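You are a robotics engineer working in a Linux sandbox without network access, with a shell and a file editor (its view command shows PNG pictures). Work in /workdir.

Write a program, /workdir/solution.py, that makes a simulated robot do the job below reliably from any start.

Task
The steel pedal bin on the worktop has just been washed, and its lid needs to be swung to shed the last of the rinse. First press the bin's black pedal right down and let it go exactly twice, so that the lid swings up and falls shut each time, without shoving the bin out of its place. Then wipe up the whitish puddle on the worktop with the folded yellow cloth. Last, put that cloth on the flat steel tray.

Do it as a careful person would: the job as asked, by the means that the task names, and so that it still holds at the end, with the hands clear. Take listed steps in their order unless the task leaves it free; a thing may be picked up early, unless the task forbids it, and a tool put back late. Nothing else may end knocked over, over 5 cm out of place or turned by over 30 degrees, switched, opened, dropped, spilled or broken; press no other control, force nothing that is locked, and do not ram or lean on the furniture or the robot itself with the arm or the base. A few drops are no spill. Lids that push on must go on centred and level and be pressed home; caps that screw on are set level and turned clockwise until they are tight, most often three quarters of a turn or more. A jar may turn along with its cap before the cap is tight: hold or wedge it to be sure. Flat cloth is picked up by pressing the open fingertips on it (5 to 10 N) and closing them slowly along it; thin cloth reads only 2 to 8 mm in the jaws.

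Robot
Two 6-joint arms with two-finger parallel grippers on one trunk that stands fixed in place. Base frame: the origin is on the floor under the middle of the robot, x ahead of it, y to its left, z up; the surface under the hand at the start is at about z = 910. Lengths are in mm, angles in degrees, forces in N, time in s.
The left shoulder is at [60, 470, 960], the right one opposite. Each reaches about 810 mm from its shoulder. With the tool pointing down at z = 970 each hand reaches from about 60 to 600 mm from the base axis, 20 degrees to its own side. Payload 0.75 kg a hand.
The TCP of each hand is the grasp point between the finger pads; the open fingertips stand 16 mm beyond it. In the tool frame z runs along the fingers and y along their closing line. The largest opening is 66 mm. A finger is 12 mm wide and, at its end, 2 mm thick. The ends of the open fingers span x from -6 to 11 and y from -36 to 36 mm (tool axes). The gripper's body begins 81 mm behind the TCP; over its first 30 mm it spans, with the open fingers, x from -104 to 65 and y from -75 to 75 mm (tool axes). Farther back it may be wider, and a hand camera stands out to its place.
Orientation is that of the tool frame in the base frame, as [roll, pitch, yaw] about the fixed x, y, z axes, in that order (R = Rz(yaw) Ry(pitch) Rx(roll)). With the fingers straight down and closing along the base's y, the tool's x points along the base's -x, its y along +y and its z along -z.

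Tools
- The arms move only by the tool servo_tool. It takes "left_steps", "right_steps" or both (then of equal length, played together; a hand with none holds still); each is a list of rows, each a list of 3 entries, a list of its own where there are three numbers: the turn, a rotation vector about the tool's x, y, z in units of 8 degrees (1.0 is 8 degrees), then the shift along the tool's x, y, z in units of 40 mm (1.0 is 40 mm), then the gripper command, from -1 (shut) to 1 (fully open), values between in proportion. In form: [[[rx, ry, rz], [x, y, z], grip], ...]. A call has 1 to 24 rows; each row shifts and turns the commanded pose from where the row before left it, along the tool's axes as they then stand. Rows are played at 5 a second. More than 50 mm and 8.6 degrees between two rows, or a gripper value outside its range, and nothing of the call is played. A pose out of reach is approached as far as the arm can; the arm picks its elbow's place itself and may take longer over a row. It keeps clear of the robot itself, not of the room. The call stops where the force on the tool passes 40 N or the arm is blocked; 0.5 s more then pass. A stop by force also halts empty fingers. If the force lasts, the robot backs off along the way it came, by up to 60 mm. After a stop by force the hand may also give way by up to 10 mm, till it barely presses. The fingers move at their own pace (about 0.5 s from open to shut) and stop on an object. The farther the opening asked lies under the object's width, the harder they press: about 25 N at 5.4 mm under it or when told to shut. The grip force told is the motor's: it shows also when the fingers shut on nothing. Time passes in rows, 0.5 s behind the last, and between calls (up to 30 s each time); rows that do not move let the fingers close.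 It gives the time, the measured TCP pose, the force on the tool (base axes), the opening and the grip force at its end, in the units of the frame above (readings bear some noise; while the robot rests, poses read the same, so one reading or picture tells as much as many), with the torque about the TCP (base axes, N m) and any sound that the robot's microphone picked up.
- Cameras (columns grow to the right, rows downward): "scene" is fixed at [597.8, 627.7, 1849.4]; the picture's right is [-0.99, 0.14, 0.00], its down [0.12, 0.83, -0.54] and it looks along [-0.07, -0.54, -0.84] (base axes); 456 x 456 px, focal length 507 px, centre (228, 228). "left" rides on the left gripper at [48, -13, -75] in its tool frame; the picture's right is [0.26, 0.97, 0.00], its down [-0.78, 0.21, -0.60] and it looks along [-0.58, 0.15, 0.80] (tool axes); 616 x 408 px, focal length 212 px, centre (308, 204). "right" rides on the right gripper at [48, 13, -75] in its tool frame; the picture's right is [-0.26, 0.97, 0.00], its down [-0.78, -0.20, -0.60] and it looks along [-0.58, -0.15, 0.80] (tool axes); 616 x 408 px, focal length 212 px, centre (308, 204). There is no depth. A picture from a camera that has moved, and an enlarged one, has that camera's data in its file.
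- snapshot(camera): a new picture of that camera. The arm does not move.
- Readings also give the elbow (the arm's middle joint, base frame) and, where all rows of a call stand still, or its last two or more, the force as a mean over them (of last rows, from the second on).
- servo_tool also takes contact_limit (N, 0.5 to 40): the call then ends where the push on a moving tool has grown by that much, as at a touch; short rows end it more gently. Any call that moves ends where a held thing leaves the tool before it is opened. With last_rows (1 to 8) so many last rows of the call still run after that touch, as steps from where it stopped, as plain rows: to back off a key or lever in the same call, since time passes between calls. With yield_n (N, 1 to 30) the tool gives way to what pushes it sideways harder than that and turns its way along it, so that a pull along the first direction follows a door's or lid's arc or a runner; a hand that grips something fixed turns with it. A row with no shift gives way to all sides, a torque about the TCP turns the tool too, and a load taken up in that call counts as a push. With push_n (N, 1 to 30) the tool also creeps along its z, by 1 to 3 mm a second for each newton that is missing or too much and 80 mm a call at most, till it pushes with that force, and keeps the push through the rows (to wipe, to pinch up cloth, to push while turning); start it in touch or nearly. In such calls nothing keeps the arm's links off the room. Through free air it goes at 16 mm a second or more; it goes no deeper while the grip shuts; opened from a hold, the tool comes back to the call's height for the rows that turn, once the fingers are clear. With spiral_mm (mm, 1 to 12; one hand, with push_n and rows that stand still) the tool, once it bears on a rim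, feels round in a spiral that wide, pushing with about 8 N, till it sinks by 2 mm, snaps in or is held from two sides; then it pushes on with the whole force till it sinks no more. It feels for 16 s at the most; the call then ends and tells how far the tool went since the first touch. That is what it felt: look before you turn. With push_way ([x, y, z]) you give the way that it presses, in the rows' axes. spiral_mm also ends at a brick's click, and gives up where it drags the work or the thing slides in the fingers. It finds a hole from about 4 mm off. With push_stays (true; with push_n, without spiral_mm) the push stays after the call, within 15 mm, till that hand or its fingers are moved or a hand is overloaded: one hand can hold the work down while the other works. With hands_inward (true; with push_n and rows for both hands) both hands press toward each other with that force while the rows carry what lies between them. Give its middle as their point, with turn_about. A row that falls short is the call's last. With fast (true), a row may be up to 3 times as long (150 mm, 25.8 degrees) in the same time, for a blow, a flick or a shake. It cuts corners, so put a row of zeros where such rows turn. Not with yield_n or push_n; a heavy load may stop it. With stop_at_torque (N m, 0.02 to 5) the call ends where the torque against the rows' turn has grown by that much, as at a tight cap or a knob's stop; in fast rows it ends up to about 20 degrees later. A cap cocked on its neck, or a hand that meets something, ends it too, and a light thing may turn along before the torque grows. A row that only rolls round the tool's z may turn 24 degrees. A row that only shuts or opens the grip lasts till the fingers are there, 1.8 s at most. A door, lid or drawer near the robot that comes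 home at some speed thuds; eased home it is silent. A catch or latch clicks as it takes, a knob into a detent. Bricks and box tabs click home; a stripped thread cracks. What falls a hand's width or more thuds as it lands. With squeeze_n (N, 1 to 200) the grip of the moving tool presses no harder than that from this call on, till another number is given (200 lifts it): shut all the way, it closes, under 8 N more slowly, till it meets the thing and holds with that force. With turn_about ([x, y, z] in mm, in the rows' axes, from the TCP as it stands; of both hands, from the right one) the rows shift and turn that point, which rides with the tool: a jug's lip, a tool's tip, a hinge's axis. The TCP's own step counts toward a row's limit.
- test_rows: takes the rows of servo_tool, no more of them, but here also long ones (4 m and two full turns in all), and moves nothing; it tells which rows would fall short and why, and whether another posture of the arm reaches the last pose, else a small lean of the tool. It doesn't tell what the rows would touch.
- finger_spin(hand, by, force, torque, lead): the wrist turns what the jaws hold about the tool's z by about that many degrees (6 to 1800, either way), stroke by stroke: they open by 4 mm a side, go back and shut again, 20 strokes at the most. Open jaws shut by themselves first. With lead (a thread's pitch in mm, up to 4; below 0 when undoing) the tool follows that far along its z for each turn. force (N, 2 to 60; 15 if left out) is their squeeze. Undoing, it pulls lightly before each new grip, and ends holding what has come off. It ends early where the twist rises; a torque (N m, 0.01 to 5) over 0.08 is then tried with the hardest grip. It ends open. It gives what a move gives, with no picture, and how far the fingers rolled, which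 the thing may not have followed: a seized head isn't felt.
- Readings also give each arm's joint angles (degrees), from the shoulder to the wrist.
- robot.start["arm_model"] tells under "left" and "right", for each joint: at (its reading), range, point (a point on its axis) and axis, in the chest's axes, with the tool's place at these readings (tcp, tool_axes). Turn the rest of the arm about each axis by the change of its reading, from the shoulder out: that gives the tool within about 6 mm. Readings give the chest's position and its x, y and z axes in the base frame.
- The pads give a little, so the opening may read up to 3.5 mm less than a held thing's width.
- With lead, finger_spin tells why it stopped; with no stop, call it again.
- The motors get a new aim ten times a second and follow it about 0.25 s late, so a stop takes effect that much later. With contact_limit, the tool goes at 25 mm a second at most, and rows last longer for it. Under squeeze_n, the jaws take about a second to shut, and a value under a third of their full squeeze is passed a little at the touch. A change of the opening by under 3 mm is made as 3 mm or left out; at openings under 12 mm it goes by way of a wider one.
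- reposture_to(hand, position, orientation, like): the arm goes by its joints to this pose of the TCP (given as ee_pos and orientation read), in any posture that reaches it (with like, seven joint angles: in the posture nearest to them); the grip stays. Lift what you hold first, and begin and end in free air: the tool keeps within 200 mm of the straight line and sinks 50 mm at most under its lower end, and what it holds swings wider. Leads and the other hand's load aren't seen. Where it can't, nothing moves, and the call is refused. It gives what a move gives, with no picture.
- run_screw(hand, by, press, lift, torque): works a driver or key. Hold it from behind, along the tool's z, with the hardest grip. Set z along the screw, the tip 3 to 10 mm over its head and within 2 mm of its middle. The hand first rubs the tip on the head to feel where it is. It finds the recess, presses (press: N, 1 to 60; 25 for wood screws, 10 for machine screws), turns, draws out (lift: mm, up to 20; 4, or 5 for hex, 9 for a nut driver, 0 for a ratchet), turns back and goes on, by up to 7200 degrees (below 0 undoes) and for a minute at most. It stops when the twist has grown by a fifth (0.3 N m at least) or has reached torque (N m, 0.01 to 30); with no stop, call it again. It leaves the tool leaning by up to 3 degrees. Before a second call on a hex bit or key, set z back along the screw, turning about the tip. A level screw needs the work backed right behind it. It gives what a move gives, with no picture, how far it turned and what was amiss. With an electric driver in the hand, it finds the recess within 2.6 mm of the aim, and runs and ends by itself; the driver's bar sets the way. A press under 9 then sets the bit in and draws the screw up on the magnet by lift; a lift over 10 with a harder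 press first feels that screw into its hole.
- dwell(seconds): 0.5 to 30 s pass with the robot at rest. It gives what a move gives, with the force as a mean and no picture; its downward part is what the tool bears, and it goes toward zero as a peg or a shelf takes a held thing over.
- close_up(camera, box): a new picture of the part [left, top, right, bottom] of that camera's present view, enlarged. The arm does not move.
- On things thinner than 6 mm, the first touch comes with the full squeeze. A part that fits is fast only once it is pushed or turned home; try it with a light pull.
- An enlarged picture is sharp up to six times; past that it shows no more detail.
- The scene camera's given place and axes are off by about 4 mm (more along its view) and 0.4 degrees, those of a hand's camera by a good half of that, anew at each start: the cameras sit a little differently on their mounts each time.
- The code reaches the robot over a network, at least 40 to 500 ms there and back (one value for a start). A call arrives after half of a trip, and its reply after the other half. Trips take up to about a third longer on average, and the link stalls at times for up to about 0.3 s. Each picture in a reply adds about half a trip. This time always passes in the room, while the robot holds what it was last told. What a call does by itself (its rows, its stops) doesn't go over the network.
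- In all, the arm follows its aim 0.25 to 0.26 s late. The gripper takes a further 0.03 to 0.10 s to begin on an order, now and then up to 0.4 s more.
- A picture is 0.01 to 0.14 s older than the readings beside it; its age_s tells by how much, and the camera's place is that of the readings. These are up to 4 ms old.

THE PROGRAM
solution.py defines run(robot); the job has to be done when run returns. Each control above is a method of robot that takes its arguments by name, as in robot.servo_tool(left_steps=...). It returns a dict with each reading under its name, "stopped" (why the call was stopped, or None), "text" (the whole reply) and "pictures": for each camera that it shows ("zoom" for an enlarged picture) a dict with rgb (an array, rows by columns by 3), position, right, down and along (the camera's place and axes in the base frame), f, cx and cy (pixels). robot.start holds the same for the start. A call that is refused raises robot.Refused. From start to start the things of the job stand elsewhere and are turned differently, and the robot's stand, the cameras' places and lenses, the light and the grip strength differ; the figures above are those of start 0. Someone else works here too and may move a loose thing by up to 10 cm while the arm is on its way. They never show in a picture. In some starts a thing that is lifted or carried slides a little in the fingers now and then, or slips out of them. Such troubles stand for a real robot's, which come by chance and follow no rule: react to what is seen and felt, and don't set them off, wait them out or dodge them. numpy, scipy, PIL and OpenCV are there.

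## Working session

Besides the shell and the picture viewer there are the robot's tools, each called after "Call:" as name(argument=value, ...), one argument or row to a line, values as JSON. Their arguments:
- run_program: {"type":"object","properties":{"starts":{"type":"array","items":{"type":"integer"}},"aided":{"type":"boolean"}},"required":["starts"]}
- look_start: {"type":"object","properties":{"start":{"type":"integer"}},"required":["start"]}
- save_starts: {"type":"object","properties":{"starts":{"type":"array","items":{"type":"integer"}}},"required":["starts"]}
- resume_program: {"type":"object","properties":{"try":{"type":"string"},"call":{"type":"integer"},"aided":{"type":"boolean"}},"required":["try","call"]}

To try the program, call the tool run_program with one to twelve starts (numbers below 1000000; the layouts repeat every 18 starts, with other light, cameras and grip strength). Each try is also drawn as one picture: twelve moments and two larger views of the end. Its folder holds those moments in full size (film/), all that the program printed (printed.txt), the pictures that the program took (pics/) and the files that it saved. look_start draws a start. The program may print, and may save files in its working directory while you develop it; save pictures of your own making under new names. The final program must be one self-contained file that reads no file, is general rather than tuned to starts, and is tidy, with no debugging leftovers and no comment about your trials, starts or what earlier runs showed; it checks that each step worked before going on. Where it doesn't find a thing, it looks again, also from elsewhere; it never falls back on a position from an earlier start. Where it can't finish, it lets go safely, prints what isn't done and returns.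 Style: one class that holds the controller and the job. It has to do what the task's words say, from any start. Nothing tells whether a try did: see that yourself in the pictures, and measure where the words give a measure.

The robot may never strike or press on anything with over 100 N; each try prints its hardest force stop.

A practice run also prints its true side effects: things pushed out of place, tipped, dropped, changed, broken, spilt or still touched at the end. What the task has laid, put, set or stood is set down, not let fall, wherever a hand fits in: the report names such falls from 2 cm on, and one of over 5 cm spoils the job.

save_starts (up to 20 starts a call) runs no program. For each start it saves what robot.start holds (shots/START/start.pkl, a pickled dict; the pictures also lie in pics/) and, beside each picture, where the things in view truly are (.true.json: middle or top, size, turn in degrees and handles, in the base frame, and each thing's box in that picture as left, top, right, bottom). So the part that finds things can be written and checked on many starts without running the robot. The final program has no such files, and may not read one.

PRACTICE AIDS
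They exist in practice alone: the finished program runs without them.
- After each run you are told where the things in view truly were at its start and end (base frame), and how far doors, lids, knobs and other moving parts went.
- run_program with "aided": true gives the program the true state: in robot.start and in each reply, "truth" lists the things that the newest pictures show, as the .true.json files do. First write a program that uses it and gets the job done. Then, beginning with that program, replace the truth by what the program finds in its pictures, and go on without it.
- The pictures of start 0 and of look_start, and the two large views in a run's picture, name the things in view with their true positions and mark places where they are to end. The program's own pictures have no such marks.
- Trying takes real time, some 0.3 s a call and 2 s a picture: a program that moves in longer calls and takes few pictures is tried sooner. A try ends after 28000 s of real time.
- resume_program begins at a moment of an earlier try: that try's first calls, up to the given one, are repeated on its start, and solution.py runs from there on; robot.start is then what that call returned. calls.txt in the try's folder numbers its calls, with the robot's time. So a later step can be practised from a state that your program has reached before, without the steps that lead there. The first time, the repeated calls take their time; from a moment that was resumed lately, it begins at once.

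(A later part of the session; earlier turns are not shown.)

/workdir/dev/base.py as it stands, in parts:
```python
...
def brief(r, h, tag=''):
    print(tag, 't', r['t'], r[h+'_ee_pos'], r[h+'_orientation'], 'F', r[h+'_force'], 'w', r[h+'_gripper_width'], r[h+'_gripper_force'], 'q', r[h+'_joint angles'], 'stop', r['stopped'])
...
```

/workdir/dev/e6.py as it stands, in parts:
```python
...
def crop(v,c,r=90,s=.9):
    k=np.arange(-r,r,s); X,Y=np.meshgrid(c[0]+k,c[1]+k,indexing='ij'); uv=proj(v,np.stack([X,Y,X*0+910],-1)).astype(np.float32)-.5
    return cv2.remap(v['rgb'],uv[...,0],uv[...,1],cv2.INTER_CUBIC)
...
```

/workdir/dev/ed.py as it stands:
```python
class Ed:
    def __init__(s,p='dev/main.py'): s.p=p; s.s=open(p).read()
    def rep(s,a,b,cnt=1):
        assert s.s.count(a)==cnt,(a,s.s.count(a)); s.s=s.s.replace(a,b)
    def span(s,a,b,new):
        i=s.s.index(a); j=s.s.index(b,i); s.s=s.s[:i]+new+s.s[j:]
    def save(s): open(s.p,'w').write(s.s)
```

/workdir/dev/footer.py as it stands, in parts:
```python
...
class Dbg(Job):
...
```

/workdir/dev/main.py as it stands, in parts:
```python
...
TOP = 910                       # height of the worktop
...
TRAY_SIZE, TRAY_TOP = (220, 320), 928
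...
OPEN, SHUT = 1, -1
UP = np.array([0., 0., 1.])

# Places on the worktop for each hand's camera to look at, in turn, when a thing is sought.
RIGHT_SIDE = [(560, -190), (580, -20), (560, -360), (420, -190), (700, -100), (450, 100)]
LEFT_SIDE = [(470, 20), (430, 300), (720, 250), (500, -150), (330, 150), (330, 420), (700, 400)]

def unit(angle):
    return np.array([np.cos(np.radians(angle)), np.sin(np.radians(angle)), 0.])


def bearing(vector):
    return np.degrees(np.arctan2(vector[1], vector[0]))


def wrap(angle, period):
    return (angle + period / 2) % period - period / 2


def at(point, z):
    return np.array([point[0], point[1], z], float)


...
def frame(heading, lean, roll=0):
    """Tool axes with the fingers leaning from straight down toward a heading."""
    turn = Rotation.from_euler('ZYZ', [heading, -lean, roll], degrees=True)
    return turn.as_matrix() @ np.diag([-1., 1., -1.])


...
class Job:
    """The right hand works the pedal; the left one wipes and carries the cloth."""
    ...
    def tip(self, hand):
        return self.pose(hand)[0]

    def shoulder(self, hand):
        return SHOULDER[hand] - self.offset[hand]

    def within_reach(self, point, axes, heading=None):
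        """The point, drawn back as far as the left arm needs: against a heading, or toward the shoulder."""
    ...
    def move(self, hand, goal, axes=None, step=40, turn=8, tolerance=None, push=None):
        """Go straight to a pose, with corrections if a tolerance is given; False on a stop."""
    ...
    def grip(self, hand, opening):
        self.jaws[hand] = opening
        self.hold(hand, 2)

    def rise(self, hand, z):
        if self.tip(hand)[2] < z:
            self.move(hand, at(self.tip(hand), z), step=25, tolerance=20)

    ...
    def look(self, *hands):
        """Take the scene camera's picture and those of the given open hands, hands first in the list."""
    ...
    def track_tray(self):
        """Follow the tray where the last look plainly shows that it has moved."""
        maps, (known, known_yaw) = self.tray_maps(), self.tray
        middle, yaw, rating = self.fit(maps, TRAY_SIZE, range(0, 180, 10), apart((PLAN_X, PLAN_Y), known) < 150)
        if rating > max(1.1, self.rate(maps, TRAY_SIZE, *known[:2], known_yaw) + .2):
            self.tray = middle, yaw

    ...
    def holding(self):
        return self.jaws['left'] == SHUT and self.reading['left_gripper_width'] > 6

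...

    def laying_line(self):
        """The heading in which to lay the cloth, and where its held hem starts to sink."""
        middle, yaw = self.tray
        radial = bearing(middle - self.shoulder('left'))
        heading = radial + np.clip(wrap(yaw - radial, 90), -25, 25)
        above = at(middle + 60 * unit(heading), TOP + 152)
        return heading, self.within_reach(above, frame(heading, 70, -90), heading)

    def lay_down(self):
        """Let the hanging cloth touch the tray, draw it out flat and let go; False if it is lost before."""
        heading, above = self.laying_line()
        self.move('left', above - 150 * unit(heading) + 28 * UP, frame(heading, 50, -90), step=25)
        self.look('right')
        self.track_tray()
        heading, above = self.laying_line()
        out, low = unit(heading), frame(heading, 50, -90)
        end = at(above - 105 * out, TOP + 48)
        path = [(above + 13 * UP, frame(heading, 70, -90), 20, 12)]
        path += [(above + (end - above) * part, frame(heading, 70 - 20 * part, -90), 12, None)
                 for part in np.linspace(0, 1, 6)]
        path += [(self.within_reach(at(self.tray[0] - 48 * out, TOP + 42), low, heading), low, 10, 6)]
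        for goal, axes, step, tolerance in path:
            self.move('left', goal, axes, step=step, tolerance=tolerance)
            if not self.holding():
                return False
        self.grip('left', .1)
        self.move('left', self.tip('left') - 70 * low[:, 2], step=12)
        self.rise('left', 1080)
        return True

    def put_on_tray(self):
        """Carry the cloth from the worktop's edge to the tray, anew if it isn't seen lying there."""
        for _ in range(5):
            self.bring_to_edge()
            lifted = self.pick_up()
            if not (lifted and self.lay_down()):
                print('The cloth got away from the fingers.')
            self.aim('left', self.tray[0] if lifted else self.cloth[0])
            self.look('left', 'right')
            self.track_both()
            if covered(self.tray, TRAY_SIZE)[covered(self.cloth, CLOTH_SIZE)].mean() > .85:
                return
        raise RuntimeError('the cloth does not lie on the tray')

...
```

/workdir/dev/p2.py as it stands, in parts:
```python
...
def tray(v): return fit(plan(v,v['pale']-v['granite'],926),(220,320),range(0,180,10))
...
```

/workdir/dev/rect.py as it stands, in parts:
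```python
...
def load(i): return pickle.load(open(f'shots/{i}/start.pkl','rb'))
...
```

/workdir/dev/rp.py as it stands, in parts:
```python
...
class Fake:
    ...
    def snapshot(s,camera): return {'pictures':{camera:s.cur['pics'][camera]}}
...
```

View /workdir/t.png

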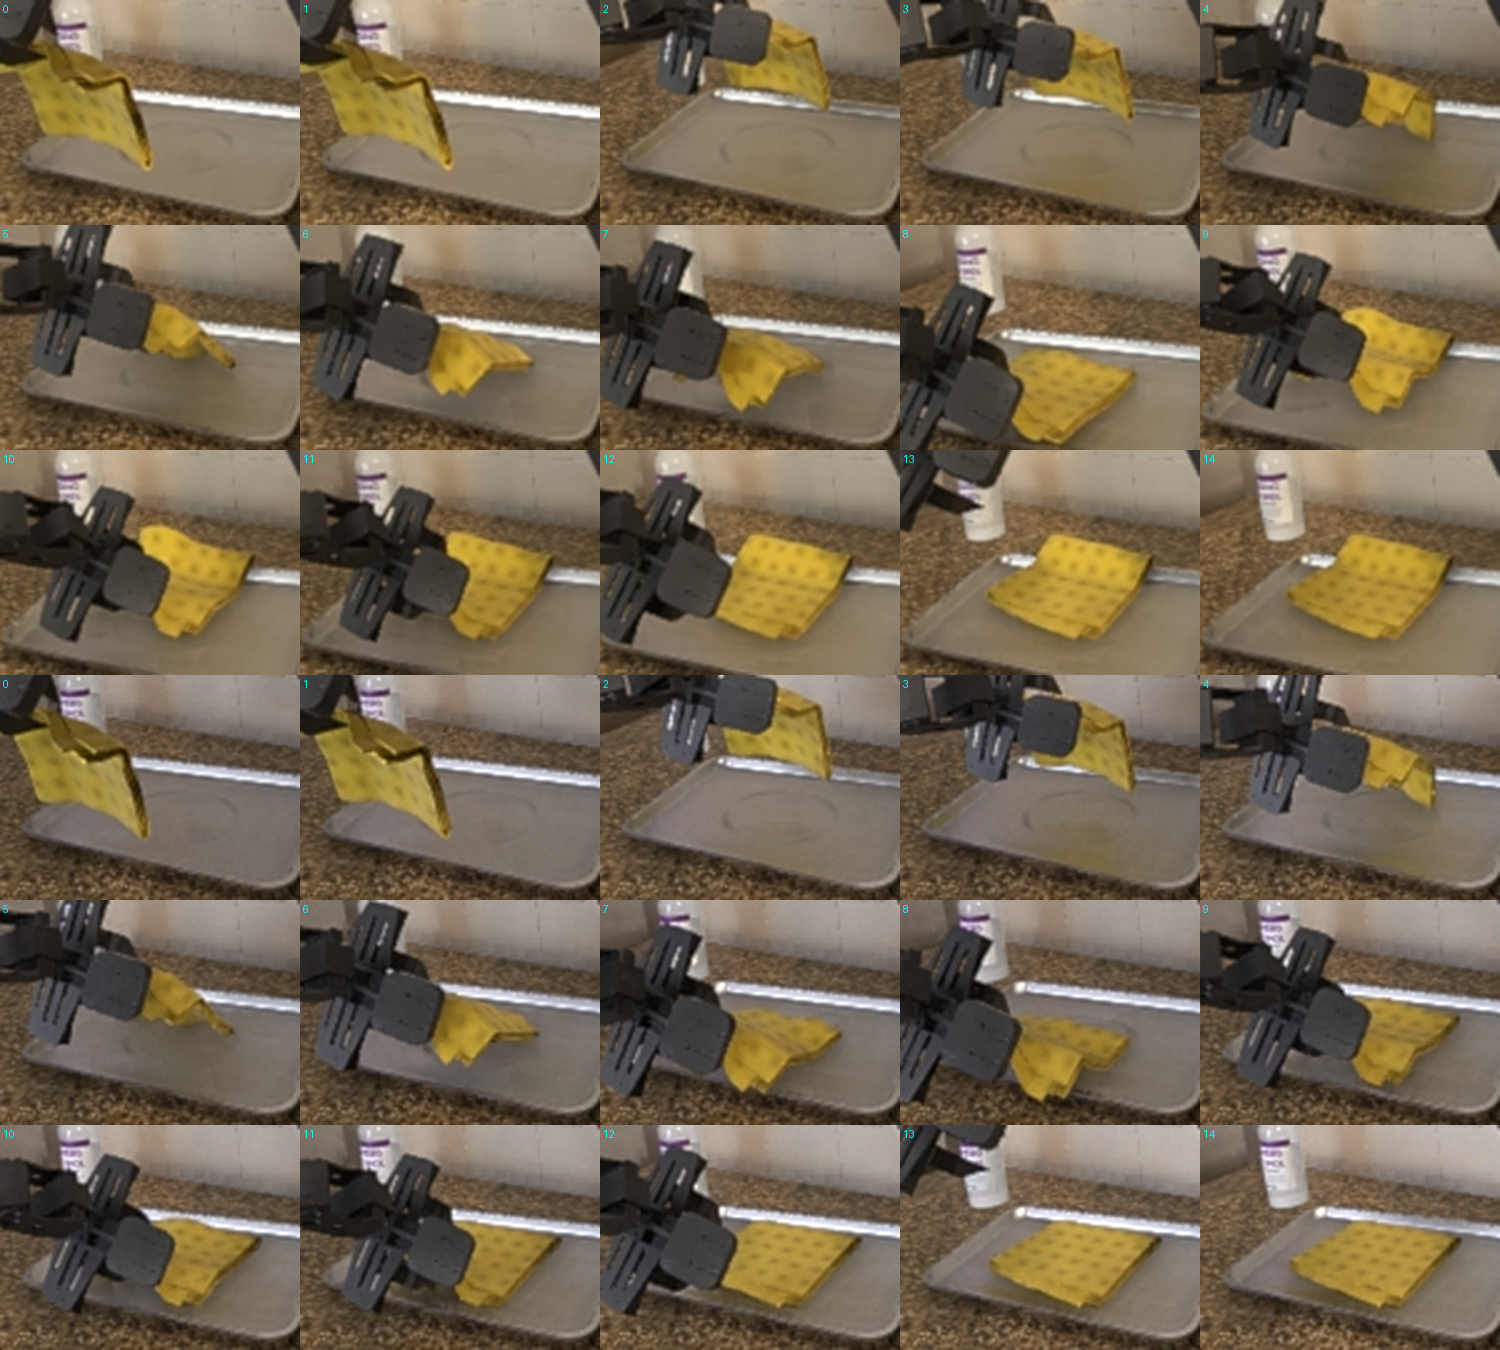

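```bash
cd /workdir && ls shots | head -40 | tr '\n' ' '; python - <<'EOF'
import json,glob,numpy as np,sys
sys.path.insert(0,'dev')
import main as m
seen={}
for d in sorted(glob.glob('shots/*'),key=lambda s:int(s.split('/')[-1])):
    n=int(d.split('/')[-1])%18
    if n in seen: continue
    for f in glob.glob(d+'/pics/*.true.json'):
        T=json.load(open(f)); T=T if isinstance(T,list) else T.get('things',T)
        for x in T:
            if 'tray' in x['name']: seen[n]=x
class R: start={}
for n,x in sorted(seen.items()):
    j=m.Job(R); j.tray=(m.at(x['centre'],910),x['yaw'])
    h,a=j.laying_line(); out=m.unit(h)
    skew=m.wrap(x['yaw']-h,90)
    # distance to the near rim along the heading for both corners
    side=m.unit(h+90); c,s,_=m.unit(x['yaw'])
    def rim(lat,sg):
        for b in range(300):
            p=lat*side+sg*b*out
            if abs(c*p[0]+s*p[1])>x['size'][0]/2 or abs(c*p[1]-s*p[0])>x['size'][1]/2: return b
    print(n,x['centre'][:2],x['yaw'],x['size'],'head',round(h),'skew',round(skew),'above',round((a-j.tray[0])@out),'near',[rim(l,-1) for l in(-80,0,80)])
EOF
```

```text
0 1 10 11 12 13 14 15 16 17 18 19 2 20 21 22 23 24 25 26 27 28 29 3 30 31 32 33 34 35 36 37 38 39 4 40 41 42 43 44 0 [747.0, 191.0] -169.0 [220.0, 320.0, 18.0] head 3 skew 8 above -18 near [100, 112, 123]
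1 [725.0, 248.0] 175.0 [220.0, 320.0, 18.0] head -5 skew 0 above 46 near [111, 111, 111]
2 [760.0, 236.0] 90.0 [220.0, 320.0, 18.0] head 0 skew 0 above 0 near [160, 161, 161]
3 [694.0, 225.0] 77.0 [220.0, 320.0, 18.0] head -13 skew 0 above 60 near [161, 161, 161]
4 [756.0, 249.0] -77.0 [220.0, 320.0, 18.0] head 7 skew 6 above -4 near [153, 161, 169]
5 [769.0, 223.0] -84.0 [220.0, 320.0, 18.0] head 6 skew 0 above -28 near [160, 161, 161]
6 [726.0, 161.0] -24.0 [220.0, 320.0, 18.0] head -24 skew 0 above 18 near [111, 111, 111]
7 [711.0, 205.0] -5.0 [220.0, 320.0, 18.0] head -5 skew 0 above 40 near [111, 111, 111]
8 [773.0, 237.0] 61.0 [220.0, 320.0, 18.0] head -29 skew 0 above -2 near [161, 161, 161]
9 [777.0, 233.0] -155.0 [220.0, 320.0, 18.0] head 7 skew 18 above -34 near [90, 116, 143]
10 [766.0, 241.0] -5.0 [220.0, 320.0, 18.0] head -5 skew 0 above 4 near [111, 111, 111]
11 [836.0, 288.0] 88.0 [220.0, 320.0, 18.0] head -2 skew 0 above -52 near [161, 161, 161]
12 [775.0, 397.0] 95.0 [220.0, 320.0, 18.0] head 5 skew 0 above 30 near [161, 161, 161]
13 [777.0, 293.0] 21.0 [220.0, 320.0, 18.0] head 11 skew 10 above -14 near [98, 112, 126]
14 [707.0, 206.0] 122.0 [220.0, 320.0, 18.0] head -47 skew -11 above 34 near [128, 112, 97]
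15 [649.0, 326.0] 170.0 [220.0, 320.0, 18.0] head -10 skew 0 above 60 near [110, 111, 111]
16 [792.0, 289.0] -162.0 [220.0, 320.0, 18.0] head 11 skew 7 above -32 near [102, 111, 121]
17 [736.0, 291.0] -92.0 [220.0, 320.0, 18.0] head -2 skew 0 above 48 near [161, 161, 161]
```

```bash
cd /workdir && cat > dev/lay2.py <<'EOF'
np.set_printoptions(suppress=True,precision=0)
def run(robot):
    j=Job(robot); j.jaws['left']=SHUT; j.offset['left']=np.array(OFF,float)
    def truth():
        t=robot.snapshot(camera='right')
        return {('T' if 'tray' in x['name'] else 'C'): x for x in t['truth'] if 'tray' in x['name'] or 'cloth' in x['name']}
    tr=[x for x in robot.start['truth'] if 'tray' in x['name']][0]
    for path in PATHS:
        j.tray=(at(tr['centre'],TOP),tr['yaw'])
        heading,_=j.laying_line(); out=unit(heading); T0=j.tray[0]
        line=''
        for k,(x,z,lean) in enumerate(path):
            ax=frame(heading,lean,-90)
            j.move('left', j.within_reach(at(T0+x*out,TOP+z),ax,heading), ax, step=20 if k==0 else 12, tolerance=12 if k==0 else 6 if k==len(path)-1 else None)
            t=truth(); tip=j.tip('left'); tr=t.get('T',tr); c=np.array(t['C']['centre'])
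            line+=f" | {(tip-T0)@out:.0f},{tip[2]-TOP:.0f} C{(c-T0)@out:.0f},{c[2]-TOP:.0f} T{(np.array(tr['centre'])-T0)@out:.0f}"
        print(line)
        j.move('left', at(T0-60*out,TOP+110), frame(heading,60,-90), step=20)
        j.move('left', at(T0-120*out,TOP+180), frame(heading,50,-90), step=20)
EOF
cat > dev/frames2.py <<'EOF'
import glob,sys,numpy as np
from PIL import Image,ImageDraw
d=sorted(glob.glob('runs/*'))[-1] if len(sys.argv)<4 else sys.argv[3]
R,C=int(sys.argv[1]),int(sys.argv[2])
fs=sorted(glob.glob(d+'/pics/*right.png'))[-R*C:]
M=Image.new('RGB',(C*250,R*190))
a=np.array(Image.open(fs[-1]).convert('RGB')).astype(int)
m=(a[...,1]-a[...,2]>70); ys,xs=np.nonzero(m); c=(np.median(xs),np.median(ys))
for k,f in enumerate(fs):
    im=Image.open(f).convert('RGB').crop((c[0]-50,c[1]-35,c[0]+70,c[1]+55)).resize((250,190),Image.LANCZOS).rotate(180)
    ImageDraw.Draw(im).text((3,3),f'{k//C}.{k%C}',fill=(0,255,255)); M.paste(im,(250*(k%C),190*(k//C)))
M.save('t.png')
EOF
(sed '/^def run(robot)/,$d' dev/main.py; cat <<'EOF'
OFF=[6.3,3.7,0]
PATHS=[[(-10,165,70),(-10,135,70),(-15,120,68),(-38,100,62),(-55,80,55),(-62,55,50),(-48,42,50)],
       [(-25,165,70),(-25,135,70),(-28,120,68),(-45,100,62),(-55,80,55),(-55,55,50),(-48,42,50)],
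       [(-48,165,70),(-48,135,70),(-48,120,68),(-48,100,62),(-48,80,55),(-48,55,50),(-48,42,50)],
       [(-25,165,80),(-25,135,80),(-28,120,80),(-45,100,70),(-55,80,60),(-55,55,50),(-48,42,50)],
       [(-48,165,80),(-48,135,80),(-48,120,80),(-48,100,75),(-48,80,65),(-48,55,55),(-48,42,50)]]
EOF
cat dev/lay2.py) > solution.py
```

```text
(no output)
```

Call:
resume_program(
  try="runs/035_start126",
  call=109,
  aided=true,
)

```text
start 126: the program ran to its end; ended at 265 s after 85 calls; force stops 0; side effects: spare rag is still touched; picture: runs/036_start126/film.png
truly, at the start (base frame, mm): pedal middle [550.0, -150.0, 949.0], turned to -0.0 degrees (shut 0.0, open 6.0); folded cleaning cloth middle [476.0, 197.0, 920.0], turned -95.0 degrees; steel serving tray middle [747.0, 191.0, 919.0], turned -169.0 degrees; microwave door middle [527.0, -914.0, 1064.0], turned to 0.0 degrees (shut 0.0, open 100.0); cutlery drawer middle [553.0, -776.0, 757.0], slid to 0.0 (shut 0.0, open 360.0); towel drawer middle [453.0, 400.0, 757.0], slid to 0.0 (shut 0.0, open 360.0)
truly, at the end (base frame, mm): pedal middle [550.0, -150.0, 949.0], turned to -0.0 degrees (shut 0.0, open 6.0); folded cleaning cloth middle [645.0, 197.0, 1023.0], turned -89.0 degrees; steel serving tray middle [750.0, 191.0, 919.0], turned -170.0 degrees; pedal bin lid middle [699.0, -150.0, 1273.0], turned to -0.0 degrees (shut 0.0, open 94.0); rubbing alcohol bottle cap middle [851.0, 460.0, 1103.0], turned -95.0 degrees; pedal bin middle [700.0, -150.0, 1082.0], turned -90.0 degrees; rubbing alcohol bottle middle [851.0, 460.0, 1009.0], turned -95.0 degrees
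truly, parts that move: pedal turns from 0 (shut) to 6 (open) degrees: -0 at the start, -0 to 6.5 on the way, -0 at the end; microwave door turns from 0 (shut) to 100 (open) degrees: 0 at the start, 0 to 0 on the way, 0 at the end; cutlery drawer slides from 0 (shut) to 360 (open) mm: 0 at the start, 0 to 0 on the way, 0 at the end; towel drawer slides from 0 (shut) to 360 (open) mm: 0 at the start, 0 to 0 on the way, 0 at the end; pedal bin lid turns from 0 (shut) to 94 (open) degrees: -0 at the start, -0 to 41 on the way, -0 at the end
 | -29,162 C-7,102 T0 | -14,139 C7,77 T0 | -16,122 C14,62 T0 | -34,69 C29,38 T0 | -55,79 C4,43 T0 | -64,69 C-0,41 T0 | -49,42 C14,32 T2
 | -29,171 C-8,110 T1 | -24,135 C-4,74 T1 | -26,120 C5,63 T1 | -43,72 C25,40 T1 | -56,71 C10,40 T1 | -58,86 C-3,48 T1 | -49,44 C9,33 T1
 | -46,167 C-23,107 T0 | -46,141 C-23,80 T0 | -49,122 C-17,64 T0 | -51,93 C7,51 T0 | -47,80 C21,45 T0 | -51,56 C11,33 T0 | -48,46 C15,30 T0
 | -23,168 C0,111 T0 | -24,140 C-1,83 T0 | -27,120 C-2,63 T0 | -43,74 C30,41 T0 | -57,70 C11,39 T0 | -57,87 C2,48 T0 | -50,41 C14,30 T0
 | -48,168 C-25,110 T0 | -48,136 C-25,78 T0 | -46,118 C-19,62 T0 | -50,97 C2,51 T0 | -48,80 C24,44 T0 | -48,55 C16,33 T0 | -48,42 C13,26 T0
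```

```bash
cd /workdir && python dev/frames2.py 5 7
```

```text
(no output)
```

View /workdir/t.png

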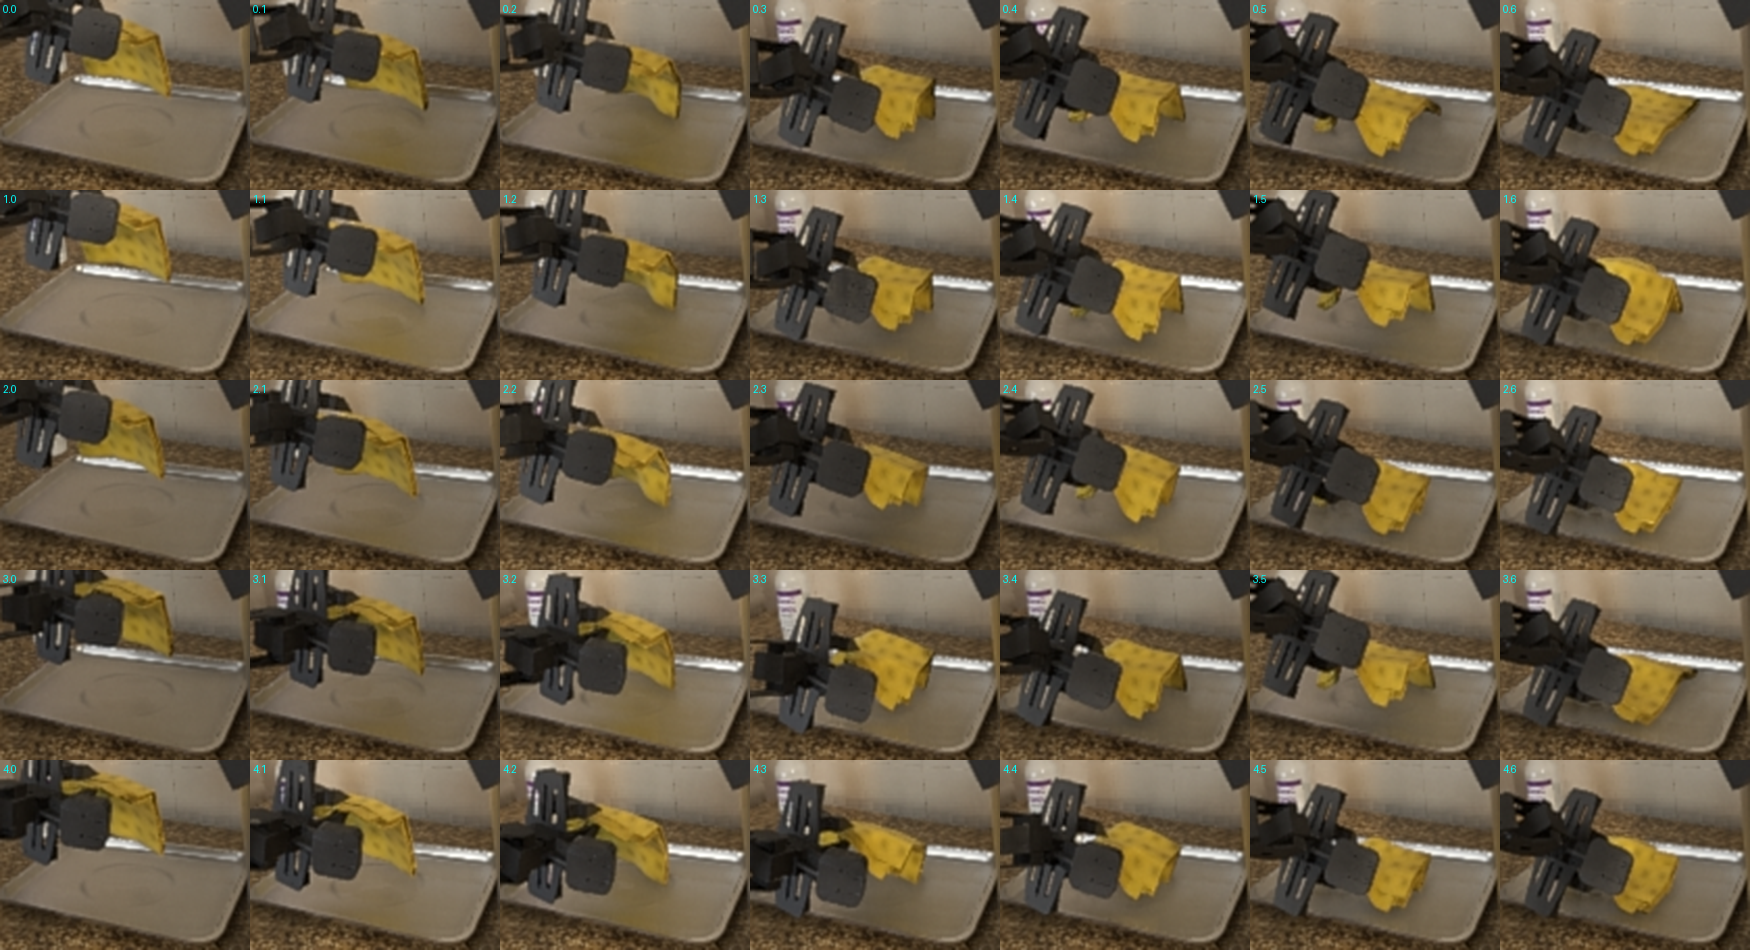

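```bash
cd /workdir && for s in 033_start153 034_start160 033_start157 033_start155 033_start148; do echo $s $(grep -n snapshot runs/$s/calls.txt | tail -3 | head -1); done
(sed '/^def run(robot)/,$d' dev/main.py; cat <<'EOF'
OFF=[0,0,0]
PATHS=[[(60,165,80),(-19,145,80),(-23,122,78),(-45,110,70),(-65,100,62),(-85,95,55),(-58,85,52),(-55,60,50),(-48,42,50)],
       [(60,165,70),(-40,145,70),(-44,122,68),(-66,110,64),(-86,100,60),(-106,95,55),(-58,85,52),(-55,60,50),(-48,42,50)],
       [(60,165,80),(-19,145,80),(-23,122,78),(-40,112,70),(-55,100,62),(-62,85,55),(-62,70,52),(-62,55,50),(-48,42,50)],
       [(60,165,80),(-19,145,80),(-23,118,78),(-45,105,72),(-65,92,66),(-80,80,60),(-65,68,55),(-55,55,50),(-48,42,50)],
       [(60,165,70),(-34,152,70),(-55,131,66),(-76,110,62),(-97,90,58),(-118,69,54),(-139,48,50),(-90,45,50),(-48,42,50)]]
EOF
cat dev/lay2.py) > solution.py; sed -i 's/C\*250,R\*190/C*W,R*H/; s/(250,190)/(W,H)/; s/250\*(k%C),190\*(k\/\/C)/W*(k%C),H*(k\/\/C)/; s/^fs=/W=min(250,1900\/\/C); H=W*3\/\/4\nfs=/' dev/frames2.py
```

```text
033_start153 123:123 171.8 s snapshot
034_start160 108:108 132.4 s snapshot
033_start157 125:125 154.9 s snapshot
033_start155 109:109 138.2 s snapshot
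033_start148 113:113 151.1 s snapshot
```

Call:
resume_program(
  try="runs/033_start153",
  call=123,
  aided=true,
)

```text
start 153: the program ran to its end; ended at 265 s after 104 calls; force stops 0; side effects: spare rag is still touched; picture: runs/037_start153/film.png
truly, at the start (base frame, mm): pedal middle [550.0, -200.0, 949.0], turned to -0.0 degrees (shut 0.0, open 6.0); folded cleaning cloth middle [399.0, 177.0, 920.0], turned 157.0 degrees; steel serving tray middle [777.0, 233.0, 919.0], turned -155.0 degrees; microwave door middle [528.0, -963.0, 1064.0], turned to 0.0 degrees (shut 0.0, open 100.0); cutlery drawer middle [553.0, -826.0, 757.0], slid to 0.0 (shut 0.0, open 360.0)
truly, at the end (base frame, mm): pedal middle [550.0, -200.0, 949.0], turned to -0.0 degrees (shut 0.0, open 6.0); folded cleaning cloth middle [664.0, 219.0, 1027.0], turned 178.0 degrees; steel serving tray middle [777.0, 233.0, 919.0], turned -155.0 degrees; rubbing alcohol bottle cap middle [760.0, 477.0, 1103.0], turned -95.0 degrees; rubbing alcohol bottle middle [760.0, 477.0, 1009.0], turned -95.0 degrees; pedal bin lid middle [699.0, -200.0, 1273.0], turned to -0.0 degrees (shut 0.0, open 94.0); pedal bin middle [700.0, -200.0, 1082.0], turned -90.0 degrees
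truly, parts that move: pedal turns from 0 (shut) to 6 (open) degrees: -0 at the start, -0 to 6.5 on the way, -0 at the end; microwave door turns from 0 (shut) to 100 (open) degrees: 0 at the start, 0 to 0 on the way, 0 at the end; cutlery drawer slides from 0 (shut) to 360 (open) mm: 0 at the start, 0 to 0 on the way, 0 at the end; pedal bin lid turns from 0 (shut) to 94 (open) degrees: -0 at the start, -0 to 43.5 on the way, -0 at the end
 | -17,163 C6,113 T0 | -15,154 C8,104 T0 | -22,118 C-3,67 T0 | -43,83 C-11,44 T0 | -67,93 C-25,48 T0 | -85,92 C-40,52 T0 | -68,122 C-52,64 T0 | -61,57 C-7,37 T0 | -56,47 C-0,33 T0
 | -38,168 C-19,112 T0 | -39,142 C-20,86 T0 | -43,117 C-28,60 T0 | -63,93 C-35,48 T0 | -86,100 C-46,51 T0 | -106,94 C-60,52 T0 | -70,111 C-37,58 T0 | -61,61 C-14,34 T0 | -56,40 C1,30 T0
 | -15,166 C7,116 T0 | -16,147 C6,97 T0 | -22,119 C-2,67 T0 | -38,88 C-9,46 T0 | -56,93 C-19,48 T0 | -64,96 C-21,52 T0 | -63,92 C-15,52 T0 | -62,57 C-7,36 T0 | -57,41 C0,31 T0
 | -15,171 C8,119 T0 | -17,141 C5,90 T0 | -22,116 C-1,63 T0 | -43,80 C-9,42 T0 | -65,95 C-23,48 T0 | -80,78 C-27,43 T0 | -71,94 C-24,53 T0 | -59,56 C-3,36 T0 | -55,46 C2,32 T0
 | -39,170 C-20,111 T0 | -34,151 C-15,90 T0 | -49,102 C-22,52 T0 | -75,111 C-42,56 T0 | -99,92 C-51,49 T0 | -117,69 C-64,45 T0 | -141,50 C-84,33 T0 | -93,66 C-40,46 T0 | -56,41 C1,31 T0
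```

```bash
cd /workdir && python dev/frames2.py 5 9
```

```text
(no output)
```

View /workdir/t.png

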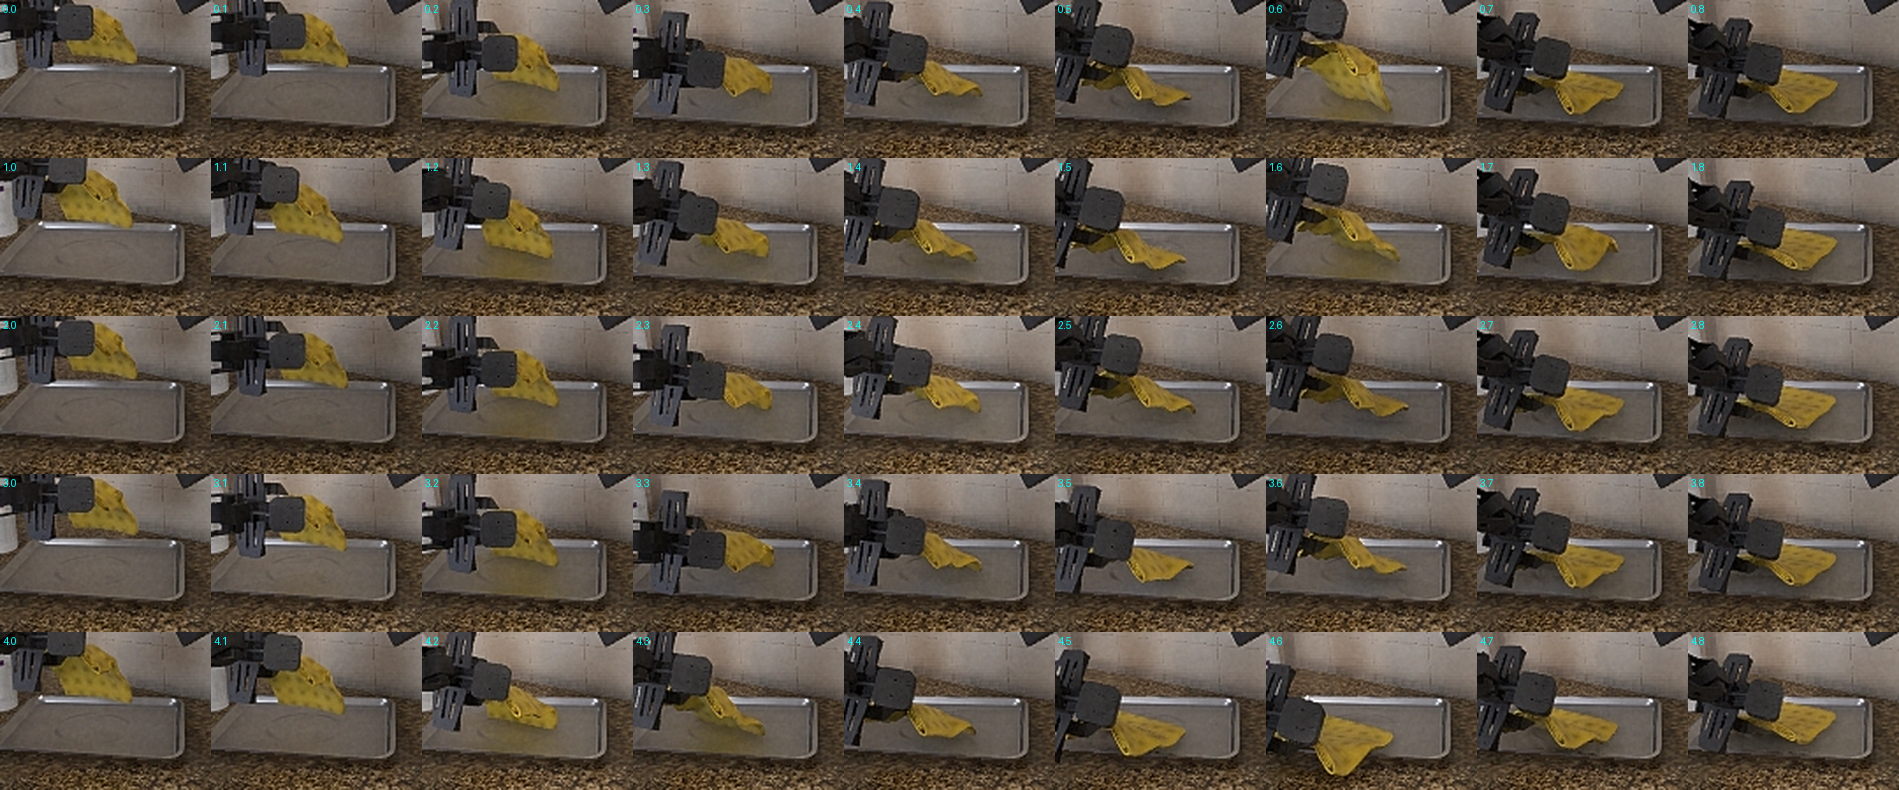

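```bash
cd /workdir && (sed '/^def run(robot)/,$d' dev/main.py; cat <<'EOF'
OFF=[6.3,3.7,0]
PATHS=[[(60,165,80),(60,140,80),(-8,125,78),(-25,112,72),(-45,98,64),(-60,85,57),(-68,70,52),(-68,52,50),(-48,42,50)],
       [(60,165,80),(-12,150,80),(-25,125,76),(-45,108,70),(-60,92,62),(-68,75,55),(-68,60,50),(-68,48,50),(-48,42,50)],
       [(-13,165,80),(-13,140,80),(-23,125,78),(-40,112,70),(-55,98,62),(-66,85,55),(-68,70,52),(-68,52,50),(-48,42,50)],
       [(60,165,80),(60,140,80),(-8,125,78),(-25,112,72),(-45,98,64),(-62,85,57),(-75,70,52),(-80,52,50),(-48,42,50)],
       [(60,165,80),(60,140,80),(-8,125,80),(-25,112,80),(-45,98,76),(-60,85,70),(-68,70,62),(-68,52,52),(-48,42,50)]]
EOF
cat dev/lay2.py) > solution.py
```

```text
(no output)
```

Call:
resume_program(
  try="runs/035_start126",
  call=109,
  aided=true,
)

```text
start 126: the program ran to its end; ended at 285 s after 105 calls; force stops 0; side effects: spare rag is still touched; picture: runs/038_start126/film.png
truly, at the start (base frame, mm): pedal middle [550.0, -150.0, 949.0], turned to -0.0 degrees (shut 0.0, open 6.0); folded cleaning cloth middle [476.0, 197.0, 920.0], turned -95.0 degrees; steel serving tray middle [747.0, 191.0, 919.0], turned -169.0 degrees; microwave door middle [527.0, -914.0, 1064.0], turned to 0.0 degrees (shut 0.0, open 100.0); cutlery drawer middle [553.0, -776.0, 757.0], slid to 0.0 (shut 0.0, open 360.0); towel drawer middle [453.0, 400.0, 757.0], slid to 0.0 (shut 0.0, open 360.0)
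truly, at the end (base frame, mm): pedal middle [550.0, -150.0, 949.0], turned to -0.0 degrees (shut 0.0, open 6.0); folded cleaning cloth middle [645.0, 193.0, 1022.0], turned -89.0 degrees; steel serving tray middle [753.0, 191.0, 919.0], turned -170.0 degrees; pedal bin lid middle [699.0, -150.0, 1273.0], turned to -0.0 degrees (shut 0.0, open 94.0); pedal bin middle [700.0, -150.0, 1082.0], turned -90.0 degrees; rubbing alcohol bottle cap middle [851.0, 460.0, 1103.0], turned -95.0 degrees; rubbing alcohol bottle middle [851.0, 460.0, 1009.0], turned -95.0 degrees
truly, parts that move: pedal turns from 0 (shut) to 6 (open) degrees: -0 at the start, -0 to -0 on the way, -0 at the end; microwave door turns from 0 (shut) to 100 (open) degrees: 0 at the start, 0 to 0 on the way, 0 at the end; cutlery drawer slides from 0 (shut) to 360 (open) mm: 0 at the start, 0 to 0 on the way, 0 at the end; towel drawer slides from 0 (shut) to 360 (open) mm: 0 at the start, 0 to 0 on the way, 0 at the end; pedal bin lid turns from 0 (shut) to 94 (open) degrees: -0 at the start, -0 to -0 on the way, -0 at the end
 | -3,162 C19,105 T0 | 6,148 C29,91 T0 | -5,92 C39,48 T0 | -25,111 C12,57 T0 | -44,100 C7,54 T0 | -61,80 C4,46 T0 | -70,75 C-7,49 T0 | -70,78 C-14,50 T0 | -49,41 C13,32 T2
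 | -4,171 C18,114 T1 | -8,134 C14,76 T1 | -24,110 C17,57 T1 | -46,109 C-4,57 T1 | -61,90 C0,50 T1 | -71,83 C-6,48 T1 | -70,80 C-8,49 T1 | -67,52 C-4,35 T1 | -50,38 C13,32 T2
 | -13,170 C9,113 T0 | -12,140 C11,82 T0 | -20,96 C30,51 T0 | -39,110 C2,58 T0 | -55,93 C1,51 T0 | -67,89 C-10,52 T0 | -71,87 C-15,52 T0 | -68,64 C-6,39 T0 | -51,40 C12,33 T0
 | -7,166 C17,108 T0 | -1,147 C22,90 T0 | -6,107 C35,56 T0 | -23,97 C29,52 T0 | -44,98 C9,53 T0 | -63,84 C-2,50 T0 | -75,71 C-15,44 T0 | -80,58 C-17,38 T0 | -49,43 C14,33 T1
 | -8,167 C14,110 T1 | -2,144 C21,86 T1 | -5,118 C26,61 T1 | -23,89 C36,48 T1 | -45,100 C4,53 T1 | -60,86 C1,47 T1 | -72,66 C-7,42 T1 | -69,80 C-13,50 T1 | -50,41 C14,33 T1
```

```bash
cd /workdir && python dev/frames2.py 5 9
```

```text
(no output)
```

View /workdir/t.png

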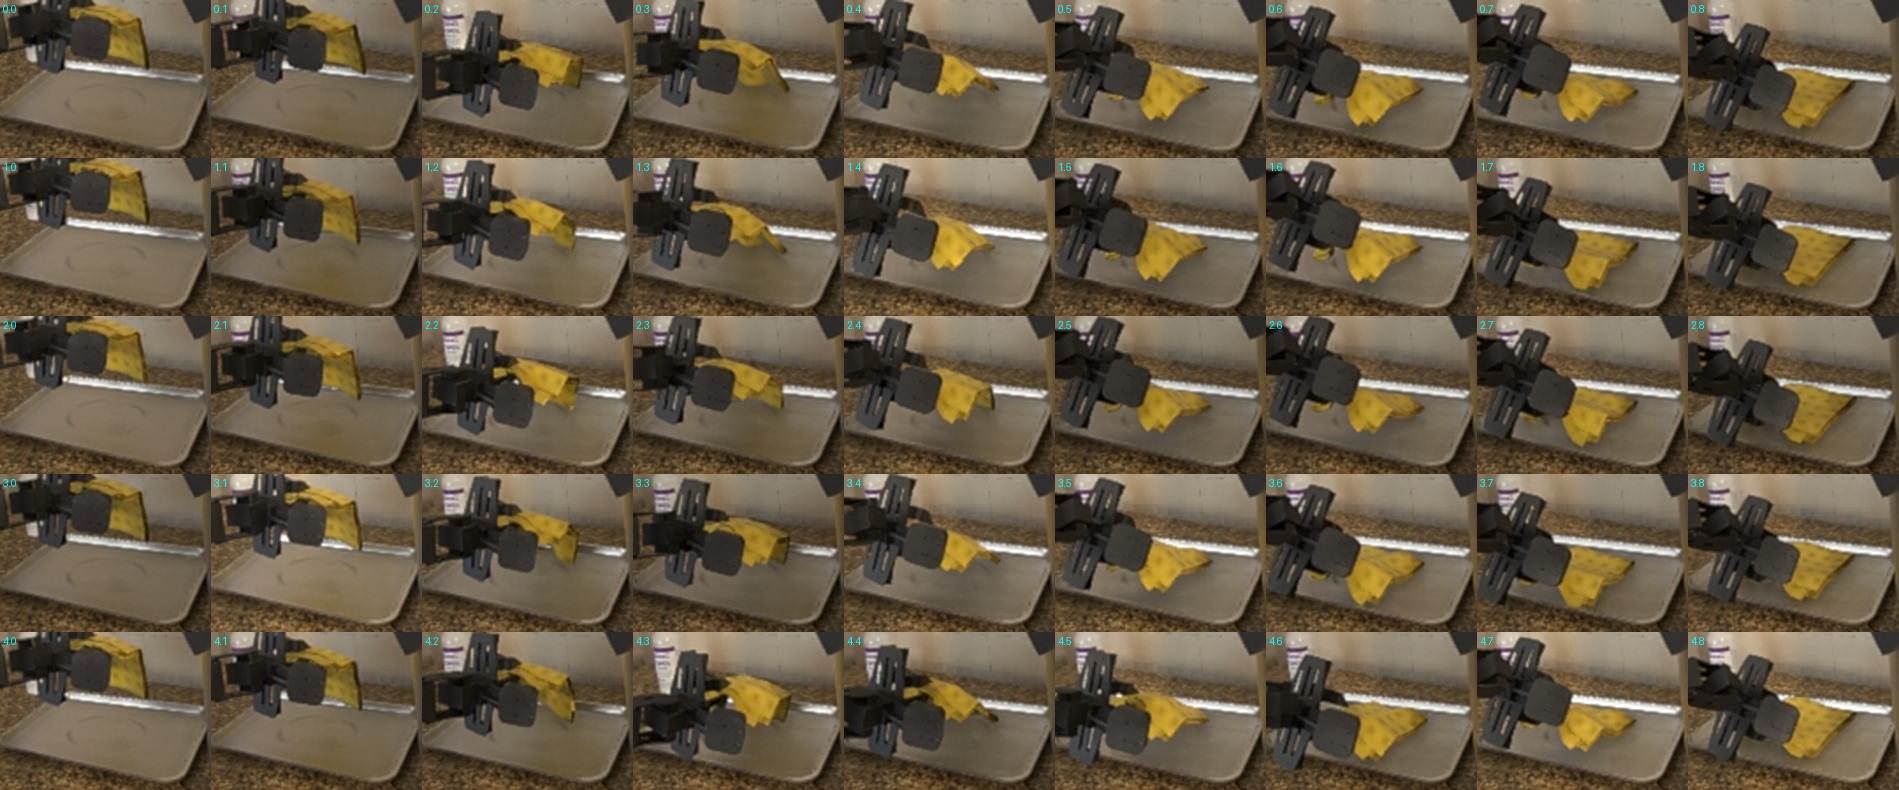

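```bash
cd /workdir && python - <<'EOF'
import sys; sys.path.insert(0,'dev')
from ed import Ed
e=Ed()
e.rep('''UP = np.array([0., 0., 1.])
''','''UP = np.array([0., 0., 1.])

# The held hem's way down to the tray: share of the draw back, height over the worktop, lean of the fingers.
DESCENT = [(.05, 145, 80), (.2, 125, 74), (.45, 110, 68), (.72, 96, 62), (.9, 82, 56), (1, 66, 52), (1, 50, 50)]
''')
e.span('    def laying_line(self):','    def put_on_tray(self):','''    def laying_line(self):
        """The heading in which to lay the cloth, where its hem starts to sink and how far it is drawn back."""
        middle, yaw = self.tray
        radial = bearing(middle - self.shoulder('left'))
        heading = radial + np.clip(wrap(yaw - radial, 90), -25, 25)
        out = unit(heading)
        above = self.within_reach(at(middle + 25 * out, TOP + 150), frame(heading, 80, -90), heading)
        to_rim = (above - middle) @ out + TRAY_SIZE[int(abs(wrap(yaw - heading, 180)) > 45)] / 2
        return heading, above, np.clip(to_rim - 42, 55, 95)  # drooping corners would hook the near rim

    def lay_down(self):
        """Let the hanging cloth touch the tray, draw it out flat and let go; False if it is lost before."""
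        heading, above, _ = self.laying_line()
        self.move('left', above - 160 * unit(heading) + 30 * UP, frame(heading, 50, -90), step=25)
        self.look('right')
        self.track_tray()
        heading, above, draw = self.laying_line()
        out = unit(heading)
        path = [(above, 165, 80, 12)]
        path += [(above - share * draw * out, height, lean, None) for share, height, lean in DESCENT]
        path += [(self.tray[0] - 55 * out, 42, 50, 6)]
        for place, height, lean, tolerance in path:
            axes = frame(heading, lean, -90)
            goal = self.within_reach(at(place, TOP + height), axes, heading)
            self.move('left', goal, axes, step=12, tolerance=tolerance)
            if not self.holding():
                return False
        self.grip('left', .1)
        self.move('left', self.tip('left') - 70 * axes[:, 2], step=12)
        self.rise('left', 1080)
        return True

''')
e.save()
EOF
cat > dev/watch.py <<'EOF'

_play = Dbg.play
def play(s, hand, rows, push=None):
    ok = _play(s, hand, rows, push)
    if any(f.name == 'lay_down' for f in traceback.extract_stack()):
        t = s.robot.snapshot(camera='right')
        h, above, draw = s.laying_line(); out = unit(h)
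        tr = {('T' if 'tray' in x['name'] else 'C'): x for x in t.get('truth', []) if 'tray' in x['name'] or 'cloth' in x['name']}
        if 'T' in tr and not hasattr(s, 'T0'):
            s.T0 = np.array(tr['T']['centre']); s.brief.append(f'above{(above - s.tray[0]) @ out:.0f} draw{draw:.0f}')
        tip = s.tip('left')
        line = f"|{(tip - s.tray[0]) @ out:.0f},{tip[2] - TOP:.0f}"
        if 'T' in tr and abs((tr['T']['centre'] - s.T0) @ out) > .9: line += f"T{(tr['T']['centre'] - s.T0) @ out:.0f}"
        s.brief.append(line)
    return ok
Dbg.play = play
EOF
cat dev/main.py dev/footer.py dev/watch.py > solution.py
```

```text
(no output)
```

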